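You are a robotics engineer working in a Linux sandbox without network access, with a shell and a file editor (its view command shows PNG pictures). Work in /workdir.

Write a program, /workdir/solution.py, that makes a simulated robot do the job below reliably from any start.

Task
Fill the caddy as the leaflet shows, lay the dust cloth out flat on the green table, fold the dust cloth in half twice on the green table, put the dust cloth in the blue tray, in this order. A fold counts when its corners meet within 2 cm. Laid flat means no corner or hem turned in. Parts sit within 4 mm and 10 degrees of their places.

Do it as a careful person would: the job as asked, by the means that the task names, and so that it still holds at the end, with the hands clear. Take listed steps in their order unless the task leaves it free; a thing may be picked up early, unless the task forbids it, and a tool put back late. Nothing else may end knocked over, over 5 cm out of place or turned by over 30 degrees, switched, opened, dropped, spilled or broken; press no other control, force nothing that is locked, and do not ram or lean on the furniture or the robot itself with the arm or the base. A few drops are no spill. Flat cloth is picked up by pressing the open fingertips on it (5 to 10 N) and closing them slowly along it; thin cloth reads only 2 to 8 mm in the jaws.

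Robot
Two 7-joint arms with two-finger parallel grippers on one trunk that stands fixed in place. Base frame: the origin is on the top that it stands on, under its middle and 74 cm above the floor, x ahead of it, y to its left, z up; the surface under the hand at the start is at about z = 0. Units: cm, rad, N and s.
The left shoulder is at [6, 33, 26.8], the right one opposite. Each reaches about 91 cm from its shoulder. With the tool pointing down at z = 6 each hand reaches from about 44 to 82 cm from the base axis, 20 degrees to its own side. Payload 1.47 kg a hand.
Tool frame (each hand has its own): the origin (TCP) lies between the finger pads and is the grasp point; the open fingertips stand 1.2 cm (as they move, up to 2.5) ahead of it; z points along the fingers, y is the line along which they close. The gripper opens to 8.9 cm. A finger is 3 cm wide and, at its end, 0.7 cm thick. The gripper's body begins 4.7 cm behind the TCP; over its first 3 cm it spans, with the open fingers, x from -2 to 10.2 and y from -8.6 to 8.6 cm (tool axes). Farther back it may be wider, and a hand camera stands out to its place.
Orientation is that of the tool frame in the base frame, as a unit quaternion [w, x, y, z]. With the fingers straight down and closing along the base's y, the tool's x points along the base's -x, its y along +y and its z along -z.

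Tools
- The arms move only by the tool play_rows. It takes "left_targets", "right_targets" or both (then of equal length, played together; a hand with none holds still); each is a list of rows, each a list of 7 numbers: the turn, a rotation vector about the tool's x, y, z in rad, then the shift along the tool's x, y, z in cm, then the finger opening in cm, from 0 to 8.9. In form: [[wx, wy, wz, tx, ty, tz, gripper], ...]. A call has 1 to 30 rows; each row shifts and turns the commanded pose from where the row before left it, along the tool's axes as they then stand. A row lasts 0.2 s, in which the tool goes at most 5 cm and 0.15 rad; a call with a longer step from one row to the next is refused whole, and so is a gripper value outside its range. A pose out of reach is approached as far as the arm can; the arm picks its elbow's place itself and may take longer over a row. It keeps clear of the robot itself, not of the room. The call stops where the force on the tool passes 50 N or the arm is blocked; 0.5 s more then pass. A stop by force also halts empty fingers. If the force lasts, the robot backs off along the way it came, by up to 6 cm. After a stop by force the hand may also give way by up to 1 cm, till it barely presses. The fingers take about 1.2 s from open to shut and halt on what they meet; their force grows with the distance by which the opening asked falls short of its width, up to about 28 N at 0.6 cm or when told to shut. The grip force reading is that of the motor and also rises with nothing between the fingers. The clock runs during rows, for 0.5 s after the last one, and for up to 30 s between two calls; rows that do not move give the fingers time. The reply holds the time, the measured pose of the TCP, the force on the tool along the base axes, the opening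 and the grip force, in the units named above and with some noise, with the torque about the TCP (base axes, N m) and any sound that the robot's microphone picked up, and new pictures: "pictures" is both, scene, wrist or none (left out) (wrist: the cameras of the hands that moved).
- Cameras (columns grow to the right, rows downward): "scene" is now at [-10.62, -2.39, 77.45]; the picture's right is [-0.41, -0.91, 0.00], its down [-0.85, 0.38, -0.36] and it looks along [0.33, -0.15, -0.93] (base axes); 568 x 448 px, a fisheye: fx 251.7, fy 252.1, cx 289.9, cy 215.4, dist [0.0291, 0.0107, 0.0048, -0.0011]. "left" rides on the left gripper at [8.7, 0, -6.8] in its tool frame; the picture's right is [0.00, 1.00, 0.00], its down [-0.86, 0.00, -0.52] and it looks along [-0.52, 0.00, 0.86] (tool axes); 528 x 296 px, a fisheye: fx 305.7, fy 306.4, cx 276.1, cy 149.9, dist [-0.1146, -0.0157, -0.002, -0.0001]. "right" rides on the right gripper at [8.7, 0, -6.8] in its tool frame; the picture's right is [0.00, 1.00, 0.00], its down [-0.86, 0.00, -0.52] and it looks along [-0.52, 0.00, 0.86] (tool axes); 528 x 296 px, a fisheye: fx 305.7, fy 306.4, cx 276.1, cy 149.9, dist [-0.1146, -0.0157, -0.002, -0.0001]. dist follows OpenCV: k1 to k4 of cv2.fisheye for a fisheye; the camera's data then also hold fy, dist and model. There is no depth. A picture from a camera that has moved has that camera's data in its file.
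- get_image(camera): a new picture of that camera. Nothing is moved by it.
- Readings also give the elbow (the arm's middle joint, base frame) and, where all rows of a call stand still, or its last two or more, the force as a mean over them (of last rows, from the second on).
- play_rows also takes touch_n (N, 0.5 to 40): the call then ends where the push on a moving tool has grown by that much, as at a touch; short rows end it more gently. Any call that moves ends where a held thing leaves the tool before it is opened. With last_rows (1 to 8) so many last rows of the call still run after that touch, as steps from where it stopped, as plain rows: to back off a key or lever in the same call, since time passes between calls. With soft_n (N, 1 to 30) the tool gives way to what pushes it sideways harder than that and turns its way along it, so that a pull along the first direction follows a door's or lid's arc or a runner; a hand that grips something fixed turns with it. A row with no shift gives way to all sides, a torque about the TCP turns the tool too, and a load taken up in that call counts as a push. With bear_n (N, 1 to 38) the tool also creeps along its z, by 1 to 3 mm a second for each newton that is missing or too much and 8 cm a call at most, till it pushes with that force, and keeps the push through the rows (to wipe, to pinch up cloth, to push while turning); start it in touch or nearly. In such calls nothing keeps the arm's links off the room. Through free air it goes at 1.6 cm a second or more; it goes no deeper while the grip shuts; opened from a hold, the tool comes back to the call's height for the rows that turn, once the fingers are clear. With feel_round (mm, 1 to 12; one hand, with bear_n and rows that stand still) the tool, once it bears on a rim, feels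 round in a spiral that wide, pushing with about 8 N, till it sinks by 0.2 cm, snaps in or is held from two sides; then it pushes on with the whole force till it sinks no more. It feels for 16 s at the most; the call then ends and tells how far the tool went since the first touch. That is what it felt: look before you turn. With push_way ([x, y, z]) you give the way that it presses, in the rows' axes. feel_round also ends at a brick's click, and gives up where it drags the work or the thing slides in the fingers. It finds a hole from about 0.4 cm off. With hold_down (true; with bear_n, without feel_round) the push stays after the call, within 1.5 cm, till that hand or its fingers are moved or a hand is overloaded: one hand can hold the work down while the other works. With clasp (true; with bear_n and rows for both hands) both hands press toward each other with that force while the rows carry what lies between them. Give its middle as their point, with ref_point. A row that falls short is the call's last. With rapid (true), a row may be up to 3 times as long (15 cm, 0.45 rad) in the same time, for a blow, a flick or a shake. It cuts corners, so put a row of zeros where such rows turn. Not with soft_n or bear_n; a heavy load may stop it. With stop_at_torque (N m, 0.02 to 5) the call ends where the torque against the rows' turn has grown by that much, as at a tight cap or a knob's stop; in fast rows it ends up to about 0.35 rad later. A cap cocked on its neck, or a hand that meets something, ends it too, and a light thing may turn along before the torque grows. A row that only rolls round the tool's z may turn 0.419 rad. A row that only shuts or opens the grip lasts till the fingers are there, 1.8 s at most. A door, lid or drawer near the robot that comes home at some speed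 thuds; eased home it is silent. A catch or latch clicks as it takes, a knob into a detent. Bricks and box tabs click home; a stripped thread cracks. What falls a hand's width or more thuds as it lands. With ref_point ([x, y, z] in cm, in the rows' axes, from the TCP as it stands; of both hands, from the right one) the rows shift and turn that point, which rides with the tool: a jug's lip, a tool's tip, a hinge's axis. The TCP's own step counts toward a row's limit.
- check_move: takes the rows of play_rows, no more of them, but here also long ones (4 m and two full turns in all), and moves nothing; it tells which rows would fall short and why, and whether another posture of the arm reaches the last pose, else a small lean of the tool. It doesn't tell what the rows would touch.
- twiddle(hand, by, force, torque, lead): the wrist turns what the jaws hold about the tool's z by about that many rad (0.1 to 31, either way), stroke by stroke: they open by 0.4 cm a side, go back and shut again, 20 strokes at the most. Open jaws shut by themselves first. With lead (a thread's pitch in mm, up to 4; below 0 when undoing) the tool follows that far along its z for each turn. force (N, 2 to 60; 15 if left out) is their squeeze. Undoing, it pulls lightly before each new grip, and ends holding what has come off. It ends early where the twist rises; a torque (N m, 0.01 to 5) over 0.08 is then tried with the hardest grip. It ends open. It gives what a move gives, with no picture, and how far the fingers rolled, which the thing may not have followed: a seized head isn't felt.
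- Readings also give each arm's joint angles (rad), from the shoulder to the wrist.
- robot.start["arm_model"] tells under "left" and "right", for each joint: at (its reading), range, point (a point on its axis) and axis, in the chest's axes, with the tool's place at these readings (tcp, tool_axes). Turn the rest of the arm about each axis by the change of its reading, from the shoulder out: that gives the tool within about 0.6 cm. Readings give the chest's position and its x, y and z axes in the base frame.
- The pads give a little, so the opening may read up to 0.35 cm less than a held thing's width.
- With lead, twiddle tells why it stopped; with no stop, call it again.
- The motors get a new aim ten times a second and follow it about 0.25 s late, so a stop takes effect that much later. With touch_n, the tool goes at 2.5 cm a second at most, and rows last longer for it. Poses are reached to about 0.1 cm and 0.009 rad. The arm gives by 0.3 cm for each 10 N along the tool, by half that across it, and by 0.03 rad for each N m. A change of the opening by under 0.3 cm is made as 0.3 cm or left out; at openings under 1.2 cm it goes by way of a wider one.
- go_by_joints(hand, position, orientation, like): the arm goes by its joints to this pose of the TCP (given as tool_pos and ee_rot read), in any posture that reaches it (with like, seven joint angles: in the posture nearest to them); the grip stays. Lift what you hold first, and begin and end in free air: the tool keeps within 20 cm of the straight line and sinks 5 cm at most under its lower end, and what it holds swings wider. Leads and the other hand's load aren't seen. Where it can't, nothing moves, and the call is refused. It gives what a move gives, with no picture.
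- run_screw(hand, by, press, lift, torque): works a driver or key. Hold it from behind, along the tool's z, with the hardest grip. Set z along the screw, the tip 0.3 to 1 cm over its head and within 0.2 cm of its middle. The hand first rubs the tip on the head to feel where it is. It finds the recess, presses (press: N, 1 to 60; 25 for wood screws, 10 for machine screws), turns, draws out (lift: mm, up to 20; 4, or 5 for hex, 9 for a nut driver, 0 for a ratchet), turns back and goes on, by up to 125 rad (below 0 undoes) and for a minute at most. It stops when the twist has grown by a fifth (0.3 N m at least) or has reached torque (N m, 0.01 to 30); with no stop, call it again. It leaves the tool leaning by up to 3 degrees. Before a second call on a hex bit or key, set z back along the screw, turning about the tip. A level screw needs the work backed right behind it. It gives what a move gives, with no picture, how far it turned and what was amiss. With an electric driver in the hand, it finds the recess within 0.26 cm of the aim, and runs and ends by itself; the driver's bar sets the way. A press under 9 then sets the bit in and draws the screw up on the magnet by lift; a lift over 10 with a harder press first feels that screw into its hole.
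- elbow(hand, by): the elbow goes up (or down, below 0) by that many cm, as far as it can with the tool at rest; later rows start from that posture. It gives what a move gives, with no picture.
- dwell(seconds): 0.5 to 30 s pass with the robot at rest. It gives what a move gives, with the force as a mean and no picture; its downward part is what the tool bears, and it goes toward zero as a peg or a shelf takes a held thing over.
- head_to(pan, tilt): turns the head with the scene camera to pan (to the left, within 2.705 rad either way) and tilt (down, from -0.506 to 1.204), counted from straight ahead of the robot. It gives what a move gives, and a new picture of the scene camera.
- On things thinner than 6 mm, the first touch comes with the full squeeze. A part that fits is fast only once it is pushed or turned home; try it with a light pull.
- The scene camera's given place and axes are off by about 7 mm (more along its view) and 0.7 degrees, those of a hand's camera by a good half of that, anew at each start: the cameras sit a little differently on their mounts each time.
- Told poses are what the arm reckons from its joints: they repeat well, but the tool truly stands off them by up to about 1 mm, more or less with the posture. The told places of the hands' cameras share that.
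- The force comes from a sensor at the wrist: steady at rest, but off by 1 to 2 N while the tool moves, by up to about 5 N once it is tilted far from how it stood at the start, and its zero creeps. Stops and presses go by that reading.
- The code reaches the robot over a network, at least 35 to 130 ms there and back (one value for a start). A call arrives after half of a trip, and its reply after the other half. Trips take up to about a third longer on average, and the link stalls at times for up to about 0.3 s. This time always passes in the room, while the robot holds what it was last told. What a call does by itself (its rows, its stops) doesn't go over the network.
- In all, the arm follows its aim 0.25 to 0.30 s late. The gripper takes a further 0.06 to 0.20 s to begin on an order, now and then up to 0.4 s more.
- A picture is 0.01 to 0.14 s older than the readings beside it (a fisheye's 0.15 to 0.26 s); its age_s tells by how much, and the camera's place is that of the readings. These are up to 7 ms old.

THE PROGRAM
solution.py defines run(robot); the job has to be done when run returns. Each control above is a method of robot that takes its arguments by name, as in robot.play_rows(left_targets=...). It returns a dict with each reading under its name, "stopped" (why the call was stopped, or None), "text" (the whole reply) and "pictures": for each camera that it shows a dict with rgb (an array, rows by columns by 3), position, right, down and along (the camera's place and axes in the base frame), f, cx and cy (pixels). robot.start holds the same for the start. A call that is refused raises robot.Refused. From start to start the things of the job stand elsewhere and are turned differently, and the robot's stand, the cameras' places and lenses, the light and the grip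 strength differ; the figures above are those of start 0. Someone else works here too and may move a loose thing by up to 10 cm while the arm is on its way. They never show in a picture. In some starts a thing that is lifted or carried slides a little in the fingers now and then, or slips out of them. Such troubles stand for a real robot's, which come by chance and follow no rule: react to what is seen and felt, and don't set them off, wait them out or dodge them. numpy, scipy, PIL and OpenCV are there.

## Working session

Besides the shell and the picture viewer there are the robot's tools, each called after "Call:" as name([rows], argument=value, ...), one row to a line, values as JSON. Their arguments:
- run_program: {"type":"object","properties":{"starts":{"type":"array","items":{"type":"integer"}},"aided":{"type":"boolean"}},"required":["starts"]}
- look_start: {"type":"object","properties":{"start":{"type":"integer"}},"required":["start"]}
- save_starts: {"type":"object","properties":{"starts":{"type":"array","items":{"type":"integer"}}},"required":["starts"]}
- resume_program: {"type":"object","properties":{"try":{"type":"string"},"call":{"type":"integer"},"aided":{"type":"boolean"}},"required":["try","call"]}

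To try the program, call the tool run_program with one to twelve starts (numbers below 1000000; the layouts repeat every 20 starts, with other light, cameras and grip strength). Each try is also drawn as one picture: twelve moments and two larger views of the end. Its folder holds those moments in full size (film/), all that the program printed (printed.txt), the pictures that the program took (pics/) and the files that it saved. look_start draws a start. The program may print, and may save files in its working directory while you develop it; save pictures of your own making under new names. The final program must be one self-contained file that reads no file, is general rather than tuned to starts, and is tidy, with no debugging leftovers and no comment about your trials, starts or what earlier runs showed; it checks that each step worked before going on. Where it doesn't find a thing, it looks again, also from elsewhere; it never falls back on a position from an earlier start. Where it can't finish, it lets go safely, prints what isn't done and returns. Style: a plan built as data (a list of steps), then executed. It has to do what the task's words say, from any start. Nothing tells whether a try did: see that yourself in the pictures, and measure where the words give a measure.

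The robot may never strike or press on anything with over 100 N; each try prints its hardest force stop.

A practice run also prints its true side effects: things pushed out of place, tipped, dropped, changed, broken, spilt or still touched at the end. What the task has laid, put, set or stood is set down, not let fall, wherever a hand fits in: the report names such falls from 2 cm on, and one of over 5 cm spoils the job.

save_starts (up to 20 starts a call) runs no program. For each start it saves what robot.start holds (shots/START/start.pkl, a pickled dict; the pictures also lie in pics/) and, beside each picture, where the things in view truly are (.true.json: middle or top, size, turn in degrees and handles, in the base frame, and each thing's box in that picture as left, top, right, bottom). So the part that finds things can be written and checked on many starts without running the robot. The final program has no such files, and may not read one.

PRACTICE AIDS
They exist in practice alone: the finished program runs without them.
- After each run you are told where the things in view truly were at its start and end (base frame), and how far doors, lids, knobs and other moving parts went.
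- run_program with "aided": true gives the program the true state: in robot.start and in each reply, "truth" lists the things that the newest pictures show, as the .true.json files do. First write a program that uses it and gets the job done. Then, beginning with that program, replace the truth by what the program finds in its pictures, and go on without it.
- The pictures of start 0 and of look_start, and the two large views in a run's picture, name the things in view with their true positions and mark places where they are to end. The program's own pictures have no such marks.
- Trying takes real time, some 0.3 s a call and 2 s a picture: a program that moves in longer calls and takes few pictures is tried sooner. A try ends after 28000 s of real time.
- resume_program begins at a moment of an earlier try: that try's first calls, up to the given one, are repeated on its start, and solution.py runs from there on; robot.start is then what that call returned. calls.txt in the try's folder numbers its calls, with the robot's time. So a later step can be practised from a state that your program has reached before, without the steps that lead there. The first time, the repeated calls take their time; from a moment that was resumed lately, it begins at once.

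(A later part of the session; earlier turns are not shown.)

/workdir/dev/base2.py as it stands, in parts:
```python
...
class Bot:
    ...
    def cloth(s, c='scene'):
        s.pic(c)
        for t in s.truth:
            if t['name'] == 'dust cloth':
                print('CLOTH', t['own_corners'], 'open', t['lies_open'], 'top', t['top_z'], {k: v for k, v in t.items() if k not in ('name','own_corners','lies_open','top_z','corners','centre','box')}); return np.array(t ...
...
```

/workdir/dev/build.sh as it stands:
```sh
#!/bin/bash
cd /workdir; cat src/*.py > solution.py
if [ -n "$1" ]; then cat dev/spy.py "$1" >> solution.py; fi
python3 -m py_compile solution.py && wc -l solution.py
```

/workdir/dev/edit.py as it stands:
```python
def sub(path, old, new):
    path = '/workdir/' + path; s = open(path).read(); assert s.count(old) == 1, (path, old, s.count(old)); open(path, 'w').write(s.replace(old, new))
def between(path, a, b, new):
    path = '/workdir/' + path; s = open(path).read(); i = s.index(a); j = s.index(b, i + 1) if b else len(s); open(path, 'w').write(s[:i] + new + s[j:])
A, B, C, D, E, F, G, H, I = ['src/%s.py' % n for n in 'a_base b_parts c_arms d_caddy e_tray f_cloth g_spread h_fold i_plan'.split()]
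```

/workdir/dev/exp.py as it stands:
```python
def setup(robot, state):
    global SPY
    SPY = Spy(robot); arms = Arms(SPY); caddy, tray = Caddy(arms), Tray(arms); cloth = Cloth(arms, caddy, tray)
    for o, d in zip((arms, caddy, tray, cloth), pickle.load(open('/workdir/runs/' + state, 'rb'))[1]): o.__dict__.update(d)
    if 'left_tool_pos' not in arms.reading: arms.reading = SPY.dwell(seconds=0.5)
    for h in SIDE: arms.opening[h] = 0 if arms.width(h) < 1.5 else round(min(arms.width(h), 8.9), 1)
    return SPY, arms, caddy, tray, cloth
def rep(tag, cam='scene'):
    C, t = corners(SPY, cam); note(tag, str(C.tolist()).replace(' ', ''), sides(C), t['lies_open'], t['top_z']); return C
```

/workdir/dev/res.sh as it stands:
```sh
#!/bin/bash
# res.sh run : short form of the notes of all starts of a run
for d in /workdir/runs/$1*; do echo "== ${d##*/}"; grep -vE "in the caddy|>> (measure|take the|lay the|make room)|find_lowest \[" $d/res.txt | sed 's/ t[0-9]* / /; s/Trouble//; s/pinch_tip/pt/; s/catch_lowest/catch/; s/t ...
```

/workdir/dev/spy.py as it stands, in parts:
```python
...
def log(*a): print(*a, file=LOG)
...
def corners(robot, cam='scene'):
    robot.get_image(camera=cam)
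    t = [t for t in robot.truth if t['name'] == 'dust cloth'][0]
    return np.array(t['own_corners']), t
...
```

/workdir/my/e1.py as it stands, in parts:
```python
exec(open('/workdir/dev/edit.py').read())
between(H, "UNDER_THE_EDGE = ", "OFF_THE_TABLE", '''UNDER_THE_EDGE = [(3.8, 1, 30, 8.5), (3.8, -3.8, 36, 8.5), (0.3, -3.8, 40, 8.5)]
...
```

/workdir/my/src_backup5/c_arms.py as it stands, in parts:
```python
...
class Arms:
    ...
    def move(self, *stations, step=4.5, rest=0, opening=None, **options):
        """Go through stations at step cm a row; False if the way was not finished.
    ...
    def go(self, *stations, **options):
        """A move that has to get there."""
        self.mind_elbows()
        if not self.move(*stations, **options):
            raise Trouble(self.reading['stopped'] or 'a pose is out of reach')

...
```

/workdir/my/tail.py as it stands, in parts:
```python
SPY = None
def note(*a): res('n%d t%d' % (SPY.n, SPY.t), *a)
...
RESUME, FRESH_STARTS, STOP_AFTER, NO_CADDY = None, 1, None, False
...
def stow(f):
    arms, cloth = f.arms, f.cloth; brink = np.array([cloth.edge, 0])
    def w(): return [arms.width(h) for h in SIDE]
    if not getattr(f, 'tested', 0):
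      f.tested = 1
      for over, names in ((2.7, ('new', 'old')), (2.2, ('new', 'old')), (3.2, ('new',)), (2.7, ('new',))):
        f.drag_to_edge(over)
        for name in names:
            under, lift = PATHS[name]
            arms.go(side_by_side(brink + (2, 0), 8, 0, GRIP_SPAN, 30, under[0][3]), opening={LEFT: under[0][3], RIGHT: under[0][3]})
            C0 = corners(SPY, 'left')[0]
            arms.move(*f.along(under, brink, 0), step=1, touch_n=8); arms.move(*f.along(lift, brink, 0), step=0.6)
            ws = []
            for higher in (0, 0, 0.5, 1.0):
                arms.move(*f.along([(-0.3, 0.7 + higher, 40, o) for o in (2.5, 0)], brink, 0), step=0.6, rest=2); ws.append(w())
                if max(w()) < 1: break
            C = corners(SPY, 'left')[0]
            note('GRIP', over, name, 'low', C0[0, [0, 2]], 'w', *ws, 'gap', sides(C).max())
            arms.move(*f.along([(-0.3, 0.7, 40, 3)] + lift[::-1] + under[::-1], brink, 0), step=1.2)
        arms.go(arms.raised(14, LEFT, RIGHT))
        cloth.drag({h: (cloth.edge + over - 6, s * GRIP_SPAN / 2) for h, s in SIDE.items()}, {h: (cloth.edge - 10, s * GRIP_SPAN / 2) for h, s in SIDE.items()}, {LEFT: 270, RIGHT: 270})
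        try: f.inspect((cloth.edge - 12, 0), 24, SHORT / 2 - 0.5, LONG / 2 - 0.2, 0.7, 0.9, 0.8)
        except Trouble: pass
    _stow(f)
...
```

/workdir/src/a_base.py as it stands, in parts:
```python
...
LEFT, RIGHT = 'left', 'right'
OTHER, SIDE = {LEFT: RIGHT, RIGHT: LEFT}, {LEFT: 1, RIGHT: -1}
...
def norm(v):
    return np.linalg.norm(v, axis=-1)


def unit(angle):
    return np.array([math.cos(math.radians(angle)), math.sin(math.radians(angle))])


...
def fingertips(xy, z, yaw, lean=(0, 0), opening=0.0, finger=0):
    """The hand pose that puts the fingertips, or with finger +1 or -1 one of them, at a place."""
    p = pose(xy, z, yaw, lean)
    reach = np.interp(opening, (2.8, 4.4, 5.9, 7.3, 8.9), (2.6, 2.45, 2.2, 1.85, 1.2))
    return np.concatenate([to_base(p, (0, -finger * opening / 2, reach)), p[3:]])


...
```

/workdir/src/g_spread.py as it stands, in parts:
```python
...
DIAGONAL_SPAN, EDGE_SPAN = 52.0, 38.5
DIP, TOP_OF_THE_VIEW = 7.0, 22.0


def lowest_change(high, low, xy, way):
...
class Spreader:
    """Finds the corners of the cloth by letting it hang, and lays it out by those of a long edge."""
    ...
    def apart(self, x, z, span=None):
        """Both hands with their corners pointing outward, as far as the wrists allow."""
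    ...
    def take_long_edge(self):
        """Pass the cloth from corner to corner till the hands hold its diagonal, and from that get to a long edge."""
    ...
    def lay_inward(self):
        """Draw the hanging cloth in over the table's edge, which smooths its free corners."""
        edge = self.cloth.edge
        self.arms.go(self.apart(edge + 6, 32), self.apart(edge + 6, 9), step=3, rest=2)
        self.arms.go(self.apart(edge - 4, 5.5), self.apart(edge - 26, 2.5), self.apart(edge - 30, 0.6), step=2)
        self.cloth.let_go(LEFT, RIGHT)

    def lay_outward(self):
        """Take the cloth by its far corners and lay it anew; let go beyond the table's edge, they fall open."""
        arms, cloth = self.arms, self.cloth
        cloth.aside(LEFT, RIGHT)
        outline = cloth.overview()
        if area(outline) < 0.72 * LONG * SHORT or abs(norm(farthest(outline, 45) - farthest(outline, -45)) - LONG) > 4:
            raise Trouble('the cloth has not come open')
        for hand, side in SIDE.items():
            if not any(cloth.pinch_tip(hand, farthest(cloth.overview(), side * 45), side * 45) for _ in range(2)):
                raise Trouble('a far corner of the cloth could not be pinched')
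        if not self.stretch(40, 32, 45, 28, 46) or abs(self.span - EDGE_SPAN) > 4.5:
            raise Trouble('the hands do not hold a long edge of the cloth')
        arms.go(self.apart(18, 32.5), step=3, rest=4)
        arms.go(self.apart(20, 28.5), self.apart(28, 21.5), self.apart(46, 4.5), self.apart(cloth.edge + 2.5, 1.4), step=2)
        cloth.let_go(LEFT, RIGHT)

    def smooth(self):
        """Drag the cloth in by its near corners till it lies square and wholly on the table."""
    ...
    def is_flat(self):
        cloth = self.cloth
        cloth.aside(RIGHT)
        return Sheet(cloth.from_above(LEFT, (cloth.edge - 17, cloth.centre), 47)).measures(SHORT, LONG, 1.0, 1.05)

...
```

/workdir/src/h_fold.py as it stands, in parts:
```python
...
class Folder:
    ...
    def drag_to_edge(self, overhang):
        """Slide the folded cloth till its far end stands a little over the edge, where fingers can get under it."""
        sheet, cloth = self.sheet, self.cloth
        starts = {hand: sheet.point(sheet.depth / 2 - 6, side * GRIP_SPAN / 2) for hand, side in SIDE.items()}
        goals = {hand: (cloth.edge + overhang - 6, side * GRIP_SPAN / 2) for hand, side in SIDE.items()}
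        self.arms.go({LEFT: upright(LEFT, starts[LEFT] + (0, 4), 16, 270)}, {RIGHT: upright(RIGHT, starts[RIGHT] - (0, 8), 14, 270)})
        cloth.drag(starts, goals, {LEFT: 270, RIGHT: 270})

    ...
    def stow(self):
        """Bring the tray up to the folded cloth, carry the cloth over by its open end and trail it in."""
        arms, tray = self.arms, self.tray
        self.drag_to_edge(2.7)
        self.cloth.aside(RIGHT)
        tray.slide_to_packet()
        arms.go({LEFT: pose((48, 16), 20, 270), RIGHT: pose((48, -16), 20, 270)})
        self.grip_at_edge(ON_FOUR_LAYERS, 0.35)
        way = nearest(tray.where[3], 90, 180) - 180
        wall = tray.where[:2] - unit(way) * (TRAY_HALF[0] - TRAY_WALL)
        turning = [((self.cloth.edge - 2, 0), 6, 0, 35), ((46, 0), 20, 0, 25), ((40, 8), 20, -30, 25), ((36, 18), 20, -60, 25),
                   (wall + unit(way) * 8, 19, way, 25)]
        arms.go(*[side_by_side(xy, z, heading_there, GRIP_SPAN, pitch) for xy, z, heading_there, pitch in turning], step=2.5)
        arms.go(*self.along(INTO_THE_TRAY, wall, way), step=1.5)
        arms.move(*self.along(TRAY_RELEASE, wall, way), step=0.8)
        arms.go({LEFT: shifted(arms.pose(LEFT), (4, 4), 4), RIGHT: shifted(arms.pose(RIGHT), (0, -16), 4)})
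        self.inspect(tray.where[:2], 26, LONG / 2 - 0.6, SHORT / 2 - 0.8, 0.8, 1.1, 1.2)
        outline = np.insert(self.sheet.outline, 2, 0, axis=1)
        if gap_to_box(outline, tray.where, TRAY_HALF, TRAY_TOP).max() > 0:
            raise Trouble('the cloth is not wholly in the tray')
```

View /workdir/my/a.png

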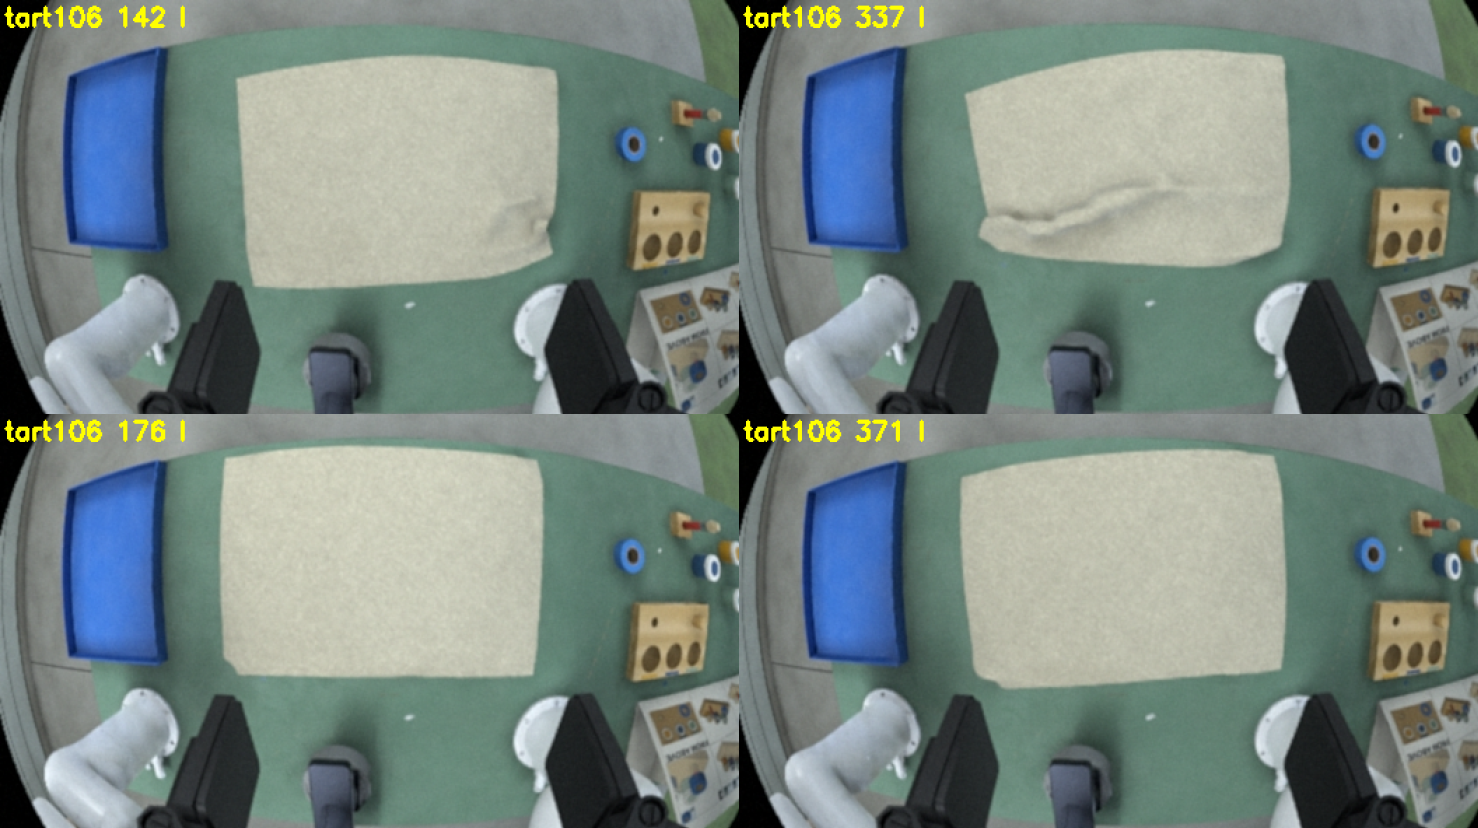

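```bash
cd /workdir && cat > my/f8.py <<'E'
import sys, glob, re, numpy as np
np.set_printoptions(precision=1, suppress=True, linewidth=200)
for pat in sys.argv[1:]:
  for d in sorted(glob.glob('/workdir/runs/' + pat + '*')):
    L = [l.split() for l in open(d + '/log.txt')]
    L = [w for w in L if len(w) > 6 and w[2] == 'PIC' and w[4].startswith('[[')]
    for i, w in enumerate(L):
        if 'fold_once' in w[1] and float(w[5]) > 0.9:
            C = np.array(eval(w[4])); m = C.mean(0)
            order = [np.argmax((C - m)[:, :2] @ v) for v in ((1, 1), (1, -1), (-1, 1), (-1, -1))]
            D = C[order]; n = np.linalg.norm
            s = '%s %s zFL %.1f zFR %.1f diag FL-NR %.1f FR-NL %.1f far %.1f near %.1f' % (d[-12:], w[0], D[0, 2], D[1, 2], n(D[0] - D[3]), n(D[1] - D[2]), n(D[0] - D[1]), n(D[2] - D[3]))
            if i + 1 < len(L) and 'fold_once' in L[i + 1][1]:
                E = np.array(eval(L[i + 1][4]))[order]; s += ' | fold far %s near %s' % (E[0] - E[1], E[2] - E[3])
            print(s)
E
python3 my/f8.py 05 06
```

```text
s/051_start0 235 zFL 0.1 zFR 0.1 diag FL-NR 54.1 FR-NL 54.3 far 44.5 near 44.3 | fold far [ 0.2  0.2 -0.1] near [-0.1 -0.2 -0.2]
/052_start14 274 zFL 0.1 zFR 0.1 diag FL-NR 54.6 FR-NL 54.7 far 44.6 near 44.9 | fold far [ 0.1 -0.2 -0.3] near [-0.2 -0.1 -0.2]
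s/052_start3 264 zFL 0.1 zFR 0.1 diag FL-NR 54.0 FR-NL 54.6 far 44.4 near 44.7 | fold far [ 0.2  0.  -0.2] near [-0.3 -0.3 -0.4]
s/052_start9 174 zFL 0.1 zFR 0.1 diag FL-NR 55.0 FR-NL 54.9 far 45.0 near 45.3 | fold far [ 0.5  0.1 -0.1] near [-0.1  0.2 -0.2]
s/052_start9 308 zFL 0.5 zFR 0.1 diag FL-NR 54.7 FR-NL 54.4 far 44.6 near 44.9 | fold far [ 0.6  0.1 -0.2] near [ 0.2 -0.6 -0.1]
/053_start21 269 zFL 0.2 zFR 0.1 diag FL-NR 54.3 FR-NL 55.1 far 44.9 near 44.9 | fold far [-0.4  0.1 -0.3] near [-0.4  0.2 -0.1]
/053_start25 253 zFL 0.1 zFR 0.1 diag FL-NR 53.4 FR-NL 54.7 far 45.4 near 43.3 | fold far [ 0.1  0.1 -0.1] near [-0.5 -0.5 -0.2]
/053_start28 279 zFL 0.1 zFR 0.4 diag FL-NR 54.3 FR-NL 54.6 far 44.5 near 44.6 | fold far [ 0.1 -0.1 -0.4] near [-0.3 -0.4 -0.2]
/053_start28 719 zFL 0.1 zFR 0.5 diag FL-NR 54.5 FR-NL 54.3 far 44.5 near 44.5 | fold far [ 0.1  0.2 -0.6] near [ 0.2  0.3 -0.2]
/053_start36 254 zFL 0.1 zFR 0.1 diag FL-NR 55.0 FR-NL 54.3 far 44.5 near 45.0 | fold far [ 0.8  0.1 -0.3] near [ 0.5 -0.2 -0.2]
/058_start33 288 zFL 0.1 zFR 0.1 diag FL-NR 54.7 FR-NL 54.5 far 44.5 near 45.0 | fold far [1.1 1.4 0. ] near [1.4 0.1 0. ]
/058_start33 582 zFL 0.3 zFR 0.1 diag FL-NR 54.1 FR-NL 54.4 far 44.6 near 44.2 | fold far [ 0.1  0.1 -0.2] near [-0.2 -0.2 -0.3]
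/058_start40 337 zFL 0.5 zFR 0.1 diag FL-NR 54.6 FR-NL 54.7 far 44.7 near 44.9 | fold far [ 0.4  0.1 -0.2] near [-0.2 -0.2 -0.2]
/058_start42 324 zFL 0.1 zFR 0.3 diag FL-NR 54.3 FR-NL 54.7 far 44.7 near 44.7 | fold far [-0.1  0.1 -0.3] near [-0.2 -0.2 -0.2]
/058_start49 367 zFL 0.1 zFR 0.1 diag FL-NR 54.0 FR-NL 54.6 far 44.5 near 44.7 | fold far [ 0.2  0.1 -0.1] near [-0.3 -0.2 -0.2]
/058_start76 265 zFL 0.1 zFR 0.4 diag FL-NR 54.8 FR-NL 54.8 far 44.7 near 45.3 | fold far [ 0.9  1.  -0.5] near [ 0.8  0.  -0.2]
/061_start81 264 zFL 0.7 zFR 0.1 diag FL-NR 54.4 FR-NL 54.7 far 44.6 near 44.8 | fold far [ 0.3  0.1 -0.2] near [-0.3 -0.3 -0.2]
/061_start84 248 zFL 0.1 zFR 0.3 diag FL-NR 54.5 FR-NL 54.7 far 44.5 near 45.1 | fold far [ 0.6  0.1 -0.4] near [ 0.3 -0.2 -0.2]
/061_start87 240 zFL 0.1 zFR 0.1 diag FL-NR 54.0 FR-NL 54.1 far 44.2 near 44.2 | fold far [ 0.4  0.2 -0.1] near [-0.3 -0.2 -0.2]
/061_start90 240 zFL 0.1 zFR 0.1 diag FL-NR 54.5 FR-NL 54.3 far 44.8 near 44.5 | fold far [ 0.3  0.4 -0.1] near [ 0.1 -0.3 -0.2]
/061_start96 207 zFL 0.1 zFR 0.2 diag FL-NR 53.5 FR-NL 54.4 far 45.8 near 43.9 | fold far [-0.2 -0.1 -0.3] near [-0.4  0.3 -0.1]
064_start101 218 zFL 0.3 zFR 0.8 diag FL-NR 54.4 FR-NL 54.2 far 44.3 near 44.9 | fold far [ 1.   0.1 -0.7] near [ 0.  -0.3 -0.2]
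064_start104 314 zFL 0.1 zFR 0.9 diag FL-NR 54.9 FR-NL 53.5 far 44.4 near 44.5 | fold far [ 1.1 -0.1 -1. ] near [ 0.4  0.5 -0.3]
064_start106 442 zFL 0.7 zFR 0.1 diag FL-NR 54.3 FR-NL 52.2 far 44.5 near 43.0 | fold far [ 0.2  0.3 -0.1] near [1.1 1.7 0.1]
064_start107 437 zFL 0.1 zFR 0.1 diag FL-NR 54.9 FR-NL 53.9 far 44.6 near 44.7 | fold far [ 0.9  0.3 -0.1] near [ 0.4  0.3 -0.6]
064_start110 166 zFL 0.1 zFR 0.1 diag FL-NR 54.1 FR-NL 54.3 far 44.7 near 44.3 | fold far [ 0.3  0.5 -0.1] near [-0.2 -0.3 -0.2]
064_start116 132 zFL 0.1 zFR 0.1 diag FL-NR 54.0 FR-NL 54.9 far 45.8 near 44.5 | fold far [ 0.3  0.  -0.6] near [-0.3  0.1 -0.1]
```

```bash
cd /workdir && cp -r src my/src_backup6 && python3 - <<'E'
exec(open('/workdir/dev/edit.py').read())
sub(H, "self.drag_to_edge(2.7)", "self.drag_to_edge(2.2)")
sub(H, "for higher in (0, 0, 0.5, 1.0):", "for higher in (0, 0.6, 1.2):")
sub(G, """        arms.go(self.apart(18, 32.5), step=3, rest=4)
        arms.go(self.apart(20, 28.5), self.apart(28, 21.5), self.apart(46, 4.5), self.apart(cloth.edge + 2.5, 1.4), step=2)
""", """        arms.go(self.apart(18, 32.5), step=3, rest=4)
        arms.go(*[self.apart(x, z) for x, z in TRAILING + [(max(cloth.edge + 2.5, FAR_ENOUGH), 1.4)]], step=2)
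""")
sub(G, "DIP, TOP_OF_THE_VIEW = 7.0, 22.0\n", "DIP, TOP_OF_THE_VIEW = 7.0, 22.0\nTRAILING, FAR_ENOUGH = [(19, 29), (30, 23), (46, 4.5)], 55.0\n")
E
cat > my/t5.py <<'E'
NO_CADDY = True; FRESH_STARTS = 2; STOP_AFTER = 'lay the cloth flat'
def tell(tag):
    C = corners(SPY, 'left')[0]; m = C.mean(0)
    D = C[[np.argmax((C - m)[:, :2] @ v) for v in ((1, 1), (1, -1), (-1, 1), (-1, -1))]]
    note('FLAT', tag, 'z', D[:, 2], 'diag FL %.1f FR %.1f far %.1f near %.1f left %.1f right %.1f' % tuple(norm(D[i] - D[j]) for i, j in ((0, 3), (1, 2), (0, 1), (2, 3), (0, 2), (1, 3))))
    return D
def iron(s, D):
    arms = s.arms
    tips = {LEFT: D[0, :2], RIGHT: D[1, :2]}
    def at(inset, z): return {h: fingertips(tips[h] - unit(side * 45) * inset, z, 180 + side * 45 - side * 90) for h, side in SIDE.items()}
    arms.go({LEFT: at(3, 14)[LEFT]}, at(3, 10), at(3, 2), opening={LEFT: 0, RIGHT: 0})
    arms.move(at(2.2, 0.7), at(-0.5, 0.25), step=0.5, rest=5)
    arms.go(at(-1, 8), at(-1, 14))
def lay_flat(s):
    global TRAILING, FAR_ENOUGH, PINCH_FORCE
    NEW = [(19, 29), (30, 23), (46, 4.5)]; OLD = [(20, 28.5), (28, 21.5), (46, 4.5)]
    s.take_long_edge(); s.lay_inward(); s.is_flat()
    for tag, TRAILING, FAR_ENOUGH, PINCH_FORCE in (('new55', NEW, 55, 7.5), ('new0', NEW, 0, 8.5), ('old0', OLD, 0, 7.5), ('new55', NEW, 55, 8.5), ('new58', NEW, s.cloth.edge + 9, 7.5)):
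        s.lay_outward(); s.smooth(); s.is_flat(); D = tell('%s f%s' % (tag, PINCH_FORCE))
        if D[:2, 2].max() > 0.55:
            iron(s, D); s.is_flat(); tell('ironed')
Spreader.lay_flat = lay_flat
E
cat dev/tail_full.py dev/exp.py my/t5.py > my/tail.py; dev/build.sh my/tail.py
```

```text
1896 solution.py
```

Call:
run_program(starts=[106,86,66,101,104,110], aided=true)

```text
start 106: the program ran to its end; ended at 690 s after 333 calls; force stops 0; side effects: none; picture: runs/065_start106/film.png
truly, at the start (base frame, cm): touch-up caddy middle [21.1, -56.6, 2.7], turned 92.0 degrees; green paint sample middle [29.3, -76.5, 3.0], turned -38.0 degrees; blue paint sample middle [34.5, -64.3, 3.0], turned -23.0 degrees; yellow paint sample middle [38.5, -74.9, 3.0], turned 95.0 degrees; small tape roll middle [34.3, -44.5, 1.2], turned -70.0 degrees; round sash brush middle [41.0, -58.0, 6.9], turned 90.0 degrees; dust cloth middle [29.9, -31.1, 2.2], its own corners [[35.0, -19.1, 0.1], [25.2, -20.6, 0.1], [21.4, -27.0, 0.1], [31.0, -39.4, 0.1]], 24% lying open; green table top [19.0, -25.0, 0.0], turned 90.0 degrees; blue tray top [26.4, 14.4, 0.4], turned 95.0 degrees; leaflet middle [1.4, -72.0, 13.3], turned 93.0 degrees; blue tray middle [26.4, 14.4, 1.8], turned 95.0 degrees
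truly, at the end (base frame, cm): touch-up caddy middle [21.1, -56.6, 2.7], turned 92.0 degrees; green paint sample middle [29.3, -76.5, 3.0], turned -38.0 degrees; blue paint sample middle [34.5, -64.3, 3.0], turned -23.0 degrees; yellow paint sample middle [38.5, -74.9, 3.0], turned 95.0 degrees; small tape roll middle [34.3, -44.5, 1.2], turned -70.0 degrees; round sash brush middle [41.0, -58.0, 6.9], turned 90.0 degrees; dust cloth middle [31.9, -7.3, 0.1], its own corners [[16.4, -29.6, 0.2], [47.4, -29.0, 0.1], [47.1, 15.4, 0.1], [15.7, 15.0, 0.6]], 99% lying open; green table top [19.0, -25.0, 0.0], turned 90.0 degrees; blue tray top [33.1, 38.8, 0.4], turned 90.0 degrees; leaflet middle [1.4, -72.0, 13.3], turned 93.0 degrees
0 troubles; stopped early

start 86: the program ran to its end; ended at 1257 s after 600 calls; force stops 0; side effects: none; picture: runs/065_start86/film.png
truly, at the start (base frame, cm): touch-up caddy middle [21.1, -56.6, 2.7], turned 92.0 degrees; green paint sample middle [29.3, -76.5, 3.0], turned -38.0 degrees; blue paint sample middle [34.5, -64.3, 3.0], turned -23.0 degrees; yellow paint sample middle [38.5, -74.9, 3.0], turned 95.0 degrees; small tape roll middle [34.3, -44.5, 1.2], turned -70.0 degrees; round sash brush middle [41.0, -58.0, 6.9], turned 90.0 degrees; dust cloth middle [29.9, -31.1, 2.2], its own corners [[35.0, -19.1, 0.1], [25.2, -20.6, 0.1], [21.4, -27.0, 0.1], [31.0, -39.4, 0.1]], 24% lying open; green table top [19.0, -25.0, 0.0], turned 90.0 degrees; blue tray top [26.4, 14.4, 0.4], turned 95.0 degrees; leaflet middle [1.4, -72.0, 13.3], turned 93.0 degrees; blue tray middle [26.4, 14.4, 1.8], turned 95.0 degrees
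truly, at the end (base frame, cm): touch-up caddy middle [21.1, -56.6, 2.7], turned 92.0 degrees; green paint sample middle [29.3, -76.5, 3.0], turned -38.0 degrees; blue paint sample middle [34.5, -64.3, 3.0], turned -23.0 degrees; yellow paint sample middle [38.5, -74.9, 3.0], turned 95.0 degrees; small tape roll middle [34.3, -44.5, 1.2], turned -70.0 degrees; round sash brush middle [41.0, -58.0, 6.9], turned 90.0 degrees; dust cloth middle [34.7, -12.5, 2.2], its own corners [[43.9, -3.8, 0.1], [35.9, -10.4, 0.1], [28.5, -18.9, 0.1], [35.3, -13.2, 4.1]], 18% lying open; green table top [19.0, -25.0, 0.0], turned 90.0 degrees; blue tray top [26.4, 14.5, 0.4], turned 94.0 degrees; blue tray middle [26.4, 14.5, 1.8], turned 94.0 degrees; leaflet middle [1.4, -72.0, 13.3], turned 93.0 degrees
3 troubles; Not done: lay the cloth flat; fold the cloth in half; fold the cloth in half again; put the cloth in

start 66: the program ran to its end; ended at 788 s after 387 calls; force stops 0; side effects: kit cloth on the floor; picture: runs/065_start66/film.png
truly, at the start (base frame, cm): touch-up caddy middle [21.1, -56.6, 2.7], turned 92.0 degrees; green paint sample middle [29.3, -76.5, 3.0], turned -38.0 degrees; blue paint sample middle [34.5, -64.3, 3.0], turned -23.0 degrees; yellow paint sample middle [38.5, -74.9, 3.0], turned 95.0 degrees; small tape roll middle [34.3, -44.5, 1.2], turned -70.0 degrees; round sash brush middle [41.0, -58.0, 6.9], turned 90.0 degrees; dust cloth middle [29.9, -31.1, 2.2], its own corners [[35.0, -19.1, 0.1], [25.2, -20.6, 0.1], [21.4, -27.0, 0.1], [31.0, -39.4, 0.1]], 24% lying open; green table top [19.0, -25.0, 0.0], turned 90.0 degrees; blue tray top [26.4, 14.4, 0.4], turned 95.0 degrees; leaflet middle [1.4, -72.0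, 13.3], turned 93.0 degrees; blue tray middle [26.4, 14.4, 1.8], turned 95.0 degrees
truly, at the end (base frame, cm): touch-up caddy middle [21.1, -56.6, 2.7], turned 92.0 degrees; green paint sample middle [29.3, -76.5, 3.0], turned -38.0 degrees; blue paint sample middle [34.5, -64.3, 3.0], turned -23.0 degrees; yellow paint sample middle [38.5, -74.9, 3.0], turned 95.0 degrees; small tape roll middle [34.3, -44.5, 1.2], turned -70.0 degrees; round sash brush middle [41.0, -58.0, 6.9], turned 90.0 degrees; green table top [19.0, -25.0, 0.0], turned 90.0 degrees; blue tray top [26.4, 14.3, 0.4], turned 95.0 degrees; blue tray middle [26.4, 14.3, 1.8], turned 95.0 degrees
3 troubles; Not done: make room for the cloth; lay the cloth flat; fold the cloth in half; fold the cloth in hal

start 101: the program ran to its end; ended at 943 s after 425 calls; force stops 0; side effects: none; picture: runs/065_start101/film.png
truly, at the start (base frame, cm): touch-up caddy middle [33.1, -88.0, 2.7], turned 171.0 degrees; green paint sample middle [25.6, -62.1, 3.0], turned -79.0 degrees; blue paint sample middle [43.1, -71.7, 3.0], turned -43.0 degrees; yellow paint sample middle [39.4, -44.3, 3.0], turned 11.0 degrees; small tape roll middle [29.7, -75.8, 1.2], turned 169.0 degrees; round sash brush middle [46.0, -63.0, 6.9], turned 90.0 degrees; dust cloth middle [31.5, -35.2, 2.2], its own corners [[32.9, -22.0, 1.4], [24.6, -28.2, 0.1], [23.1, -34.3, 0.1], [38.1, -42.5, 1.0]], 23% lying open; green table top [24.0, -30.0, 0.0], turned 90.0 degrees; blue tray top [26.1, 8.8, 0.4], turned 77.0 degrees; leaflet middle [7.5, -67.5, 13.3], turned 85.0 degrees; blue tray middle [26.1, 8.8, 1.8], turned 77.0 degrees
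truly, at the end (base frame, cm): touch-up caddy middle [33.1, -88.0, 2.7], turned 171.0 degrees; green paint sample middle [25.6, -62.1, 3.0], turned -79.0 degrees; blue paint sample middle [43.1, -71.7, 3.0], turned -43.0 degrees; yellow paint sample middle [39.4, -44.3, 3.0], turned 11.0 degrees; small tape roll middle [29.7, -75.8, 1.2], turned 169.0 degrees; round sash brush middle [46.0, -63.0, 6.9], turned 90.0 degrees; dust cloth middle [37.2, -7.5, 0.1], its own corners [[21.4, -29.9, 0.1], [52.6, -29.7, 0.6], [52.6, 14.9, 0.5], [21.1, 15.1, 0.1]], 100% lying open; green table top [24.0, -30.0, 0.0], turned 90.0 degrees; blue tray top [33.1, 33.9, 0.4], turned 90.0 degrees; leaflet middle [7.5, -67.5, 13.3], turned 85.0 degrees
1 troubles; stopped early

start 104: the program ran to its end; ended at 1268 s after 609 calls; force stops 0; side effects: none; picture: runs/065_start104/film.png
truly, at the start (base frame, cm): touch-up caddy middle [34.8, -80.1, 2.7], turned 93.0 degrees; green paint sample middle [49.0, -44.6, 3.0], turned 170.0 degrees; blue paint sample middle [53.4, -63.7, 3.0], turned -153.0 degrees; yellow paint sample middle [33.1, -64.0, 3.0], turned 54.0 degrees; small tape roll middle [48.5, -78.6, 1.2], turned 94.0 degrees; round sash brush middle [46.0, -63.0, 6.9], turned 90.0 degrees; dust cloth middle [29.4, -34.5, 2.2], its own corners [[42.1, -25.5, 0.4], [29.1, -21.7, 0.1], [24.6, -26.8, 0.1], [29.5, -45.3, 0.3]], 24% lying open; green table top [24.0, -30.0, 0.0], turned 90.0 degrees; blue tray top [27.1, 10.3, 0.4], turned 77.0 degrees; leaflet middle [13.8, -77.4, 13.3], turned 95.0 degrees; blue tray middle [27.1, 10.3, 1.8], turned 77.0 degrees
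truly, at the end (base frame, cm): touch-up caddy middle [34.8, -80.1, 2.7], turned 93.0 degrees; green paint sample middle [49.0, -44.6, 3.0], turned 170.0 degrees; blue paint sample middle [53.4, -63.7, 3.0], turned -153.0 degrees; yellow paint sample middle [33.1, -64.0, 3.0], turned 54.0 degrees; small tape roll middle [48.5, -78.6, 1.2], turned 94.0 degrees; round sash brush middle [46.0, -63.0, 6.9], turned 90.0 degrees; dust cloth middle [36.6, -7.8, 0.1], its own corners [[20.6, 14.8, 0.1], [51.9, 14.4, 0.2], [52.2, -30.3, 0.1], [21.0, -29.9, 0.1]], 100% lying open; green table top [24.0, -30.0, 0.0], turned 90.0 degrees; blue tray top [33.3, 34.3, 0.4], turned 90.0 degrees; leaflet middle [13.8, -77.4, 13.3], turned 95.0 degrees
2 troubles; stopped early

start 110: the program ran to its end; ended at 805 s after 360 calls; force stops 0; side effects: none; picture: runs/065_start110/film.png
truly, at the start (base frame, cm): touch-up caddy middle [27.3, -48.0, 2.7], turned 96.0 degrees; green paint sample middle [39.0, -49.1, 3.0], turned -105.0 degrees; blue paint sample middle [46.3, -72.8, 3.0], turned -58.0 degrees; yellow paint sample middle [33.4, -64.4, 3.0], turned 87.0 degrees; small tape roll middle [43.7, -61.7, 1.2], turned 149.0 degrees; round sash brush middle [46.0, -53.0, 6.9], turned 90.0 degrees; dust cloth middle [34.5, -18.2, 2.1], its own corners [[37.0, -5.5, 0.9], [27.9, -11.2, 0.1], [26.8, -15.7, 0.3], [40.7, -27.5, 0.1]], 26% lying open; green table top [24.0, -20.0, 0.0], turned 90.0 degrees; blue tray top [26.6, 12.0, 0.4], turned 88.0 degrees; leaflet middle [5.1, -69.0, 13.3], turned 90.0 degrees; blue tray middle [26.6, 12.0, 1.8], turned 88.0 degrees
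truly, at the end (base frame, cm): touch-up caddy middle [27.3, -48.0, 2.7], turned 96.0 degrees; green paint sample middle [39.0, -49.1, 3.0], turned -105.0 degrees; blue paint sample middle [46.3, -72.8, 3.0], turned -58.0 degrees; yellow paint sample middle [33.4, -64.4, 3.0], turned 87.0 degrees; small tape roll middle [43.7, -61.7, 1.2], turned 149.0 degrees; round sash brush middle [46.0, -53.0, 6.9], turned 90.0 degrees; dust cloth middle [37.2, -1.2, 0.1], its own corners [[21.9, -24.1, 0.1], [52.9, -23.0, 0.5], [52.2, 21.5, 0.1], [21.0, 21.0, 1.4]], 100% lying open; green table top [24.0, -20.0, 0.0], turned 90.0 degrees; blue tray top [33.2, 42.0, 0.4], turned 90.0 degrees; leaflet middle [5.1, -69.0, 13.3], turned 90.0 degrees
0 troubles; stopped early
```

```bash
cd /workdir; dev/res.sh 065 | sed 's/ M \(ok\|NO\) mid \[[^]]*\] way [^ ]*/ \1/; s/ T \[.*//; s/ w \[[^]]*\]//g; s/n[0-9]* catch . w [0-9.]* | //g; s/n[0-9]* pt . ok w [0-9.]* | //g' | cut -c1-260
```

```text
== 065_start101
n29 find_edges 54.0 41.9 home [26.1  8.9 76.7] | n106 stretch ok 52.0 | n114 covered NO | n121 stretch ok 38.0 | 
n129 NO 27.7 x 33.1 flaw 4.2
n131 !! ('the cloth has not come open') @ lay_flat>lay_outward
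n167 lowest? z31 | n202 stretch ok 52.0 | n210 covered NO | n217 stretch ok 40.8 | 
n224 NO 30.3 x 44.0 flaw 1.6
n241 stretch ok 38.1 | 
n257 ok 30.9 x 44.7 flaw 0.6
n258 FLAT new55 f7.5 z [0.1 0.4 0.1 0.1] diag FL 54.1 FR 54.9 far 44.6 near 44.7 L 31.4 R 31.1 | n275 stretch ok 38.5 | 
n291 ok 31.0 x 44.6 flaw 0.6
n292 FLAT new0 f8.5 z [0.1 0.7 0.1 0.1] diag FL 54.5 FR 54.8 far 44.8 near 44.6 L 31.5 R 31.3 | 
n298 ok 31.0 x 44.5 flaw 0.6
n299 FLAT ironed z [0.1 0.6 0.1 0.1] diag FL 54.5 FR 54.7 far 44.8 near 44.6 L 31.5 R 31.2 | n316 stretch ok 37.8 | 
n332 ok 31.0 x 44.8 flaw 0.5
n333 FLAT old0 f7.5 z [0.1 0.6 0.1 0.1] diag FL 54.5 FR 54.7 far 44.5 near 44.9 L 31.5 R 31.1 | 
n340 ok 31.0 x 44.8 flaw 0.5
n341 FLAT ironed z [0.1 0.6 0.1 0.1] diag FL 54.5 FR 54.7 far 44.5 near 44.9 L 31.5 R 31.1 | n358 stretch ok 36.9 | 
n375 ok 31.0 x 44.6 flaw 0.7
n376 FLAT new55 f8.5 z [0.1 0.6 0.1 0.1] diag FL 54.6 FR 54.5 far 44.6 near 44.7 L 31.5 R 31.1 | 
n382 ok 31.0 x 44.6 flaw 0.7
n383 FLAT ironed z [0.1 0.6 0.1 0.1] diag FL 54.6 FR 54.5 far 44.6 near 44.7 L 31.5 R 31.1 | n400 stretch ok 36.9 | 
n417 ok 31.0 x 44.6 flaw 0.5
n418 FLAT new58 f7.5 z [0.6 0.6 0.1 0.1] diag FL 54.6 FR 54.8 far 44.6 near 45.0 L 31.5 R 31.2 | 
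n424 ok 31.0 x 44.7 flaw 0.6
n425 FLAT ironed z [0.5 0.6 0.1 0.1] diag FL 54.6 FR 54.8 far 44.6 near 45.0 L 31.5 R 31.2 | 
== 065_start104
n29 find_edges 53.8 42.1 home [27.  10.3 76.3] | n105 stretch ok 51.6 | n113 covered NO | n127 stretch ok 35.3 | 
n135 NO 26.7 x 29.3 flaw 8.0
n137 !! ('the cloth has not come open') @ lay_flat>lay_outward
n173 lowest? z32 | n208 stretch ok 51.9 | n217 covered NO | n224 stretch ok 39.6 | 
n231 NO 30.4 x 44.0 flaw 2.8
n262 pt R NO w 5.57 | n284 pt R NO w 5.59 | 
n284 !! ('a far corner of the cloth could not be pinched') @ lay_flat>lay_outward
n320 lowest? z23 | n354 stretch ok 46.6 | n376 stretch ok 44.7 | n398 stretch ok 51.9 | n406 covered NO | n413 stretch ok 40.7 | 
n420 NO 30.4 x 43.9 flaw 1.8
n444 stretch ok 37.0 | 
n460 ok 30.8 x 44.8 flaw 0.8
n461 FLAT new55 f7.5 z [0.2 0.1 0.1 0.1] diag FL 53.8 FR 54.7 far 44.6 near 44.4 L 31.0 R 31.0 | n478 stretch ok 36.7 | 
n495 ok 30.9 x 44.7 flaw 0.8
n496 FLAT new0 f8.5 z [0.2 0.6 0.1 0.1] diag FL 53.9 FR 54.8 far 44.7 near 44.5 L 31.1 R 31.0 | 
n502 ok 30.9 x 44.8 flaw 0.8
n503 FLAT ironed z [0.2 0.4 0.1 0.1] diag FL 53.9 FR 54.9 far 44.8 near 44.5 L 31.1 R 31.1 | n520 stretch ok 36.6 | 
n537 ok 30.9 x 44.8 flaw 0.7
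n538 FLAT old0 f7.5 z [0.2 0.1 0.1 0.1] diag FL 54.0 FR 54.9 far 44.6 near 44.7 L 31.2 R 31.1 | n555 stretch ok 36.8 | 
n571 ok 30.9 x 44.9 flaw 0.7
n572 FLAT new55 f8.5 z [0.2 0.1 0.1 0.1] diag FL 54.2 FR 54.8 far 44.7 near 44.8 L 31.2 R 31.1 | n589 stretch ok 38.0 | 
n608 ok 30.9 x 44.7 flaw 0.7
n609 FLAT new58 f7.5 z [0.2 0.1 0.1 0.1] diag FL 54.0 FR 55.1 far 44.7 near 44.7 L 31.3 R 31.2 | 
== 065_start106
n25 find_edges 49.0 46.7 home [26.4 14.4 95.4] | n85 lowest? z29 | n134 stretch ok 52.0 | n143 covered NO | n150 stretch ok 38.8 | 
n157 NO 29.3 x 43.0 flaw 2.2
n174 stretch ok 39.2 | 
n192 ok 30.9 x 44.6 flaw 0.6
n193 FLAT new55 f7.5 z [0.1 0.1 0.6 0.1] diag FL 54.1 FR 54.5 far 44.4 near 44.6 L 31.3 R 31.0 | n210 stretch ok 37.7 | 
n226 ok 31.0 x 44.4 flaw 0.6
n227 FLAT new0 f8.5 z [0.1 0.1 0.6 0.1] diag FL 54.2 FR 54.8 far 44.7 near 44.6 L 31.4 R 31.1 | n244 stretch ok 37.5 | 
n261 ok 31.0 x 44.7 flaw 0.6
n262 FLAT old0 f7.5 z [0.1 0.1 0.6 0.1] diag FL 54.4 FR 54.8 far 44.5 near 44.9 L 31.3 R 31.3 | n279 stretch ok 37.1 | 
n296 ok 31.1 x 44.4 flaw 0.7
n297 FLAT new55 f8.5 z [0.1 0.1 0.6 0.2] diag FL 54.1 FR 54.4 far 44.3 near 44.5 L 31.3 R 31.1 | n314 stretch ok 37.2 | 
n332 ok 31.1 x 44.5 flaw 0.7
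n333 FLAT new58 f7.5 z [0.1 0.1 0.6 0.2] diag FL 54.5 FR 54.2 far 44.4 near 44.6 L 31.4 R 31.0 | 
== 065_start110
n26 find_edges 54.0 51.9 home [26.7 12.  87.8] | n104 stretch ok 51.9 | n113 covered NO | n120 stretch NO 44.4 | n140 stretch ok 51.9 | n148 covered NO | n155 stretch ok 39.3 | 
n163 ok 30.5 x 44.5 flaw 0.9
n187 stretch ok 37.9 | 
n203 ok 31.0 x 44.9 flaw 0.6
n204 FLAT new55 f7.5 z [0.1 0.5 1.4 0.1] diag FL 54.3 FR 54.2 far 44.4 near 44.8 L 31.2 R 30.6 | n220 stretch ok 37.1 | 
n236 ok 31.1 x 44.8 flaw 0.7
n237 FLAT new0 f8.5 z [0.1 0.6 1.4 0.1] diag FL 54.7 FR 54.2 far 44.3 near 45.1 L 31.3 R 30.8 | 
n243 ok 31.1 x 44.9 flaw 0.7
n244 FLAT ironed z [0.1 0.6 1.4 0.1] diag FL 54.7 FR 54.2 far 44.3 near 45.1 L 31.3 R 30.8 | n261 stretch ok 37.4 | 
n277 ok 31.1 x 44.9 flaw 0.7
n278 FLAT old0 f7.5 z [0.1 0.6 1.4 0.1] diag FL 54.8 FR 54.2 far 44.3 near 45.2 L 31.3 R 31.0 | 
n284 ok 31.2 x 44.9 flaw 0.7
n285 FLAT ironed z [0.1 0.6 1.4 0.1] diag FL 54.8 FR 54.2 far 44.3 near 45.2 L 31.3 R 31.0 | n301 stretch ok 37.3 | 
n317 ok 31.1 x 44.9 flaw 0.6
n318 FLAT new55 f8.5 z [0.1 0.6 1.4 0.1] diag FL 54.9 FR 54.4 far 44.4 near 45.3 L 31.3 R 31.0 | 
n324 ok 31.1 x 44.9 flaw 0.6
n325 FLAT ironed z [0.1 0.6 1.4 0.1] diag FL 54.9 FR 54.4 far 44.4 near 45.3 L 31.3 R 31.0 | n342 stretch ok 37.8 | 
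n359 ok 31.1 x 44.8 flaw 0.6
n360 FLAT new58 f7.5 z [0.1 0.5 1.4 0.1] diag FL 54.7 FR 54.4 far 44.5 near 45.1 L 31.2 R 31.0 | 
== 065_start66
n25 find_edges 49.1 46.8 home [26.4 14.2 95.8] | n111 stretch ok 51.8 | n120 covered NO | n134 stretch ok 40.5 | 
n142 NO 30.4 x 44.1 flaw 1.5
n159 stretch ok 37.7 | 
n175 ok 31.1 x 44.7 flaw 0.6
n176 FLAT new55 f7.5 z [0.1 0.2 0.1 0.1] diag FL 54.0 FR 54.6 far 44.5 near 44.5 L 31.2 R 31.1 | n193 stretch ok 39.2 | 
n209 ok 31.0 x 44.8 flaw 0.6
n210 FLAT new0 f8.5 z [0.1 0.1 0.1 0.1] diag FL 54.3 FR 54.7 far 44.4 near 45.1 L 31.2 R 31.1 | n227 stretch ok 37.2 | 
n244 ok 31.1 x 44.7 flaw 0.7
n245 FLAT old0 f7.5 z [0.1 0.1 0.1 0.1] diag FL 54.2 FR 54.6 far 44.2 near 44.8 L 31.3 R 31.2 | n262 stretch ok 37.3 | 
n279 ok 31.1 x 44.7 flaw 0.7
n280 FLAT new55 f8.5 z [0.6 0.1 0.1 0.2] diag FL 54.5 FR 54.3 far 44.4 near 44.8 L 31.3 R 31.0 | 
n286 ok 31.0 x 44.7 flaw 0.6
n287 FLAT ironed z [0.5 0.1 0.1 0.2] diag FL 54.6 FR 54.3 far 44.6 near 44.8 L 31.4 R 30.9 | n304 stretch ok 37.3 | 
n312 !! ('the cloth is not where it was') @ lay_flat>smooth>from_above
n344 !! ('the cloth is not in view') @ lay_flat>take_long_edge>take_up>overview
n356 !! ('the cloth is not in view') @ make_room>overview
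n363 >> slide the tray back to its place
== 065_start86
n26 find_edges 48.8 46.8 home [26.2 14.3 95. ] | n110 stretch ok 50.0 | n149 stretch ok 51.9 | n157 covered NO | n164 stretch ok 40.3 | 
n172 NO 16.1 x 38.6 flaw 5.9
n174 !! ('the cloth has not come open') @ lay_flat>lay_outward
n212 lowest? z32 | n247 stretch ok 52.0 | n256 covered ok | n276 stretch ok 51.7 | n285 covered ok | n307 stretch ok 52.0 | n315 covered NO | n323 stretch ok 40.2 | 
n331 NO 30.4 x 44.3 flaw 1.3
n356 pt L NO w 5.6 | n378 pt L NO w 5.63 | 
n378 !! ('a far corner of the cloth could not be pinched') @ lay_flat>lay_outward
n414 lowest? z32 | n449 stretch ok 41.9 | n472 stretch ok 50.5 | n481 covered NO | n488 stretch ok 41.5 | 
n496 NO 26.8 x 44.3 flaw 3.8
n521 pt L NO w 5.63 | n535 stretch ok 36.4 | 
n551 NO 30.3 x 44.8 flaw 1.2
n552 FLAT new55 f7.5 z [0.1 0.9 0.1 0.1] diag FL 55.5 FR 53.7 far 44.2 near 45.3 L 31.4 R 31.2 | 
n558 NO 30.3 x 44.7 flaw 1.1
n559 FLAT ironed z [0.1 1.  0.1 0.1] diag FL 55.5 FR 53.8 far 44.3 near 45.3 L 31.4 R 31.2 | n576 stretch NO 41.5 | 
n576 !! ('the hands do not hold a long edge of the cloth') @ lay_flat>lay_outward
n584 >> slide the tray back to its place
```

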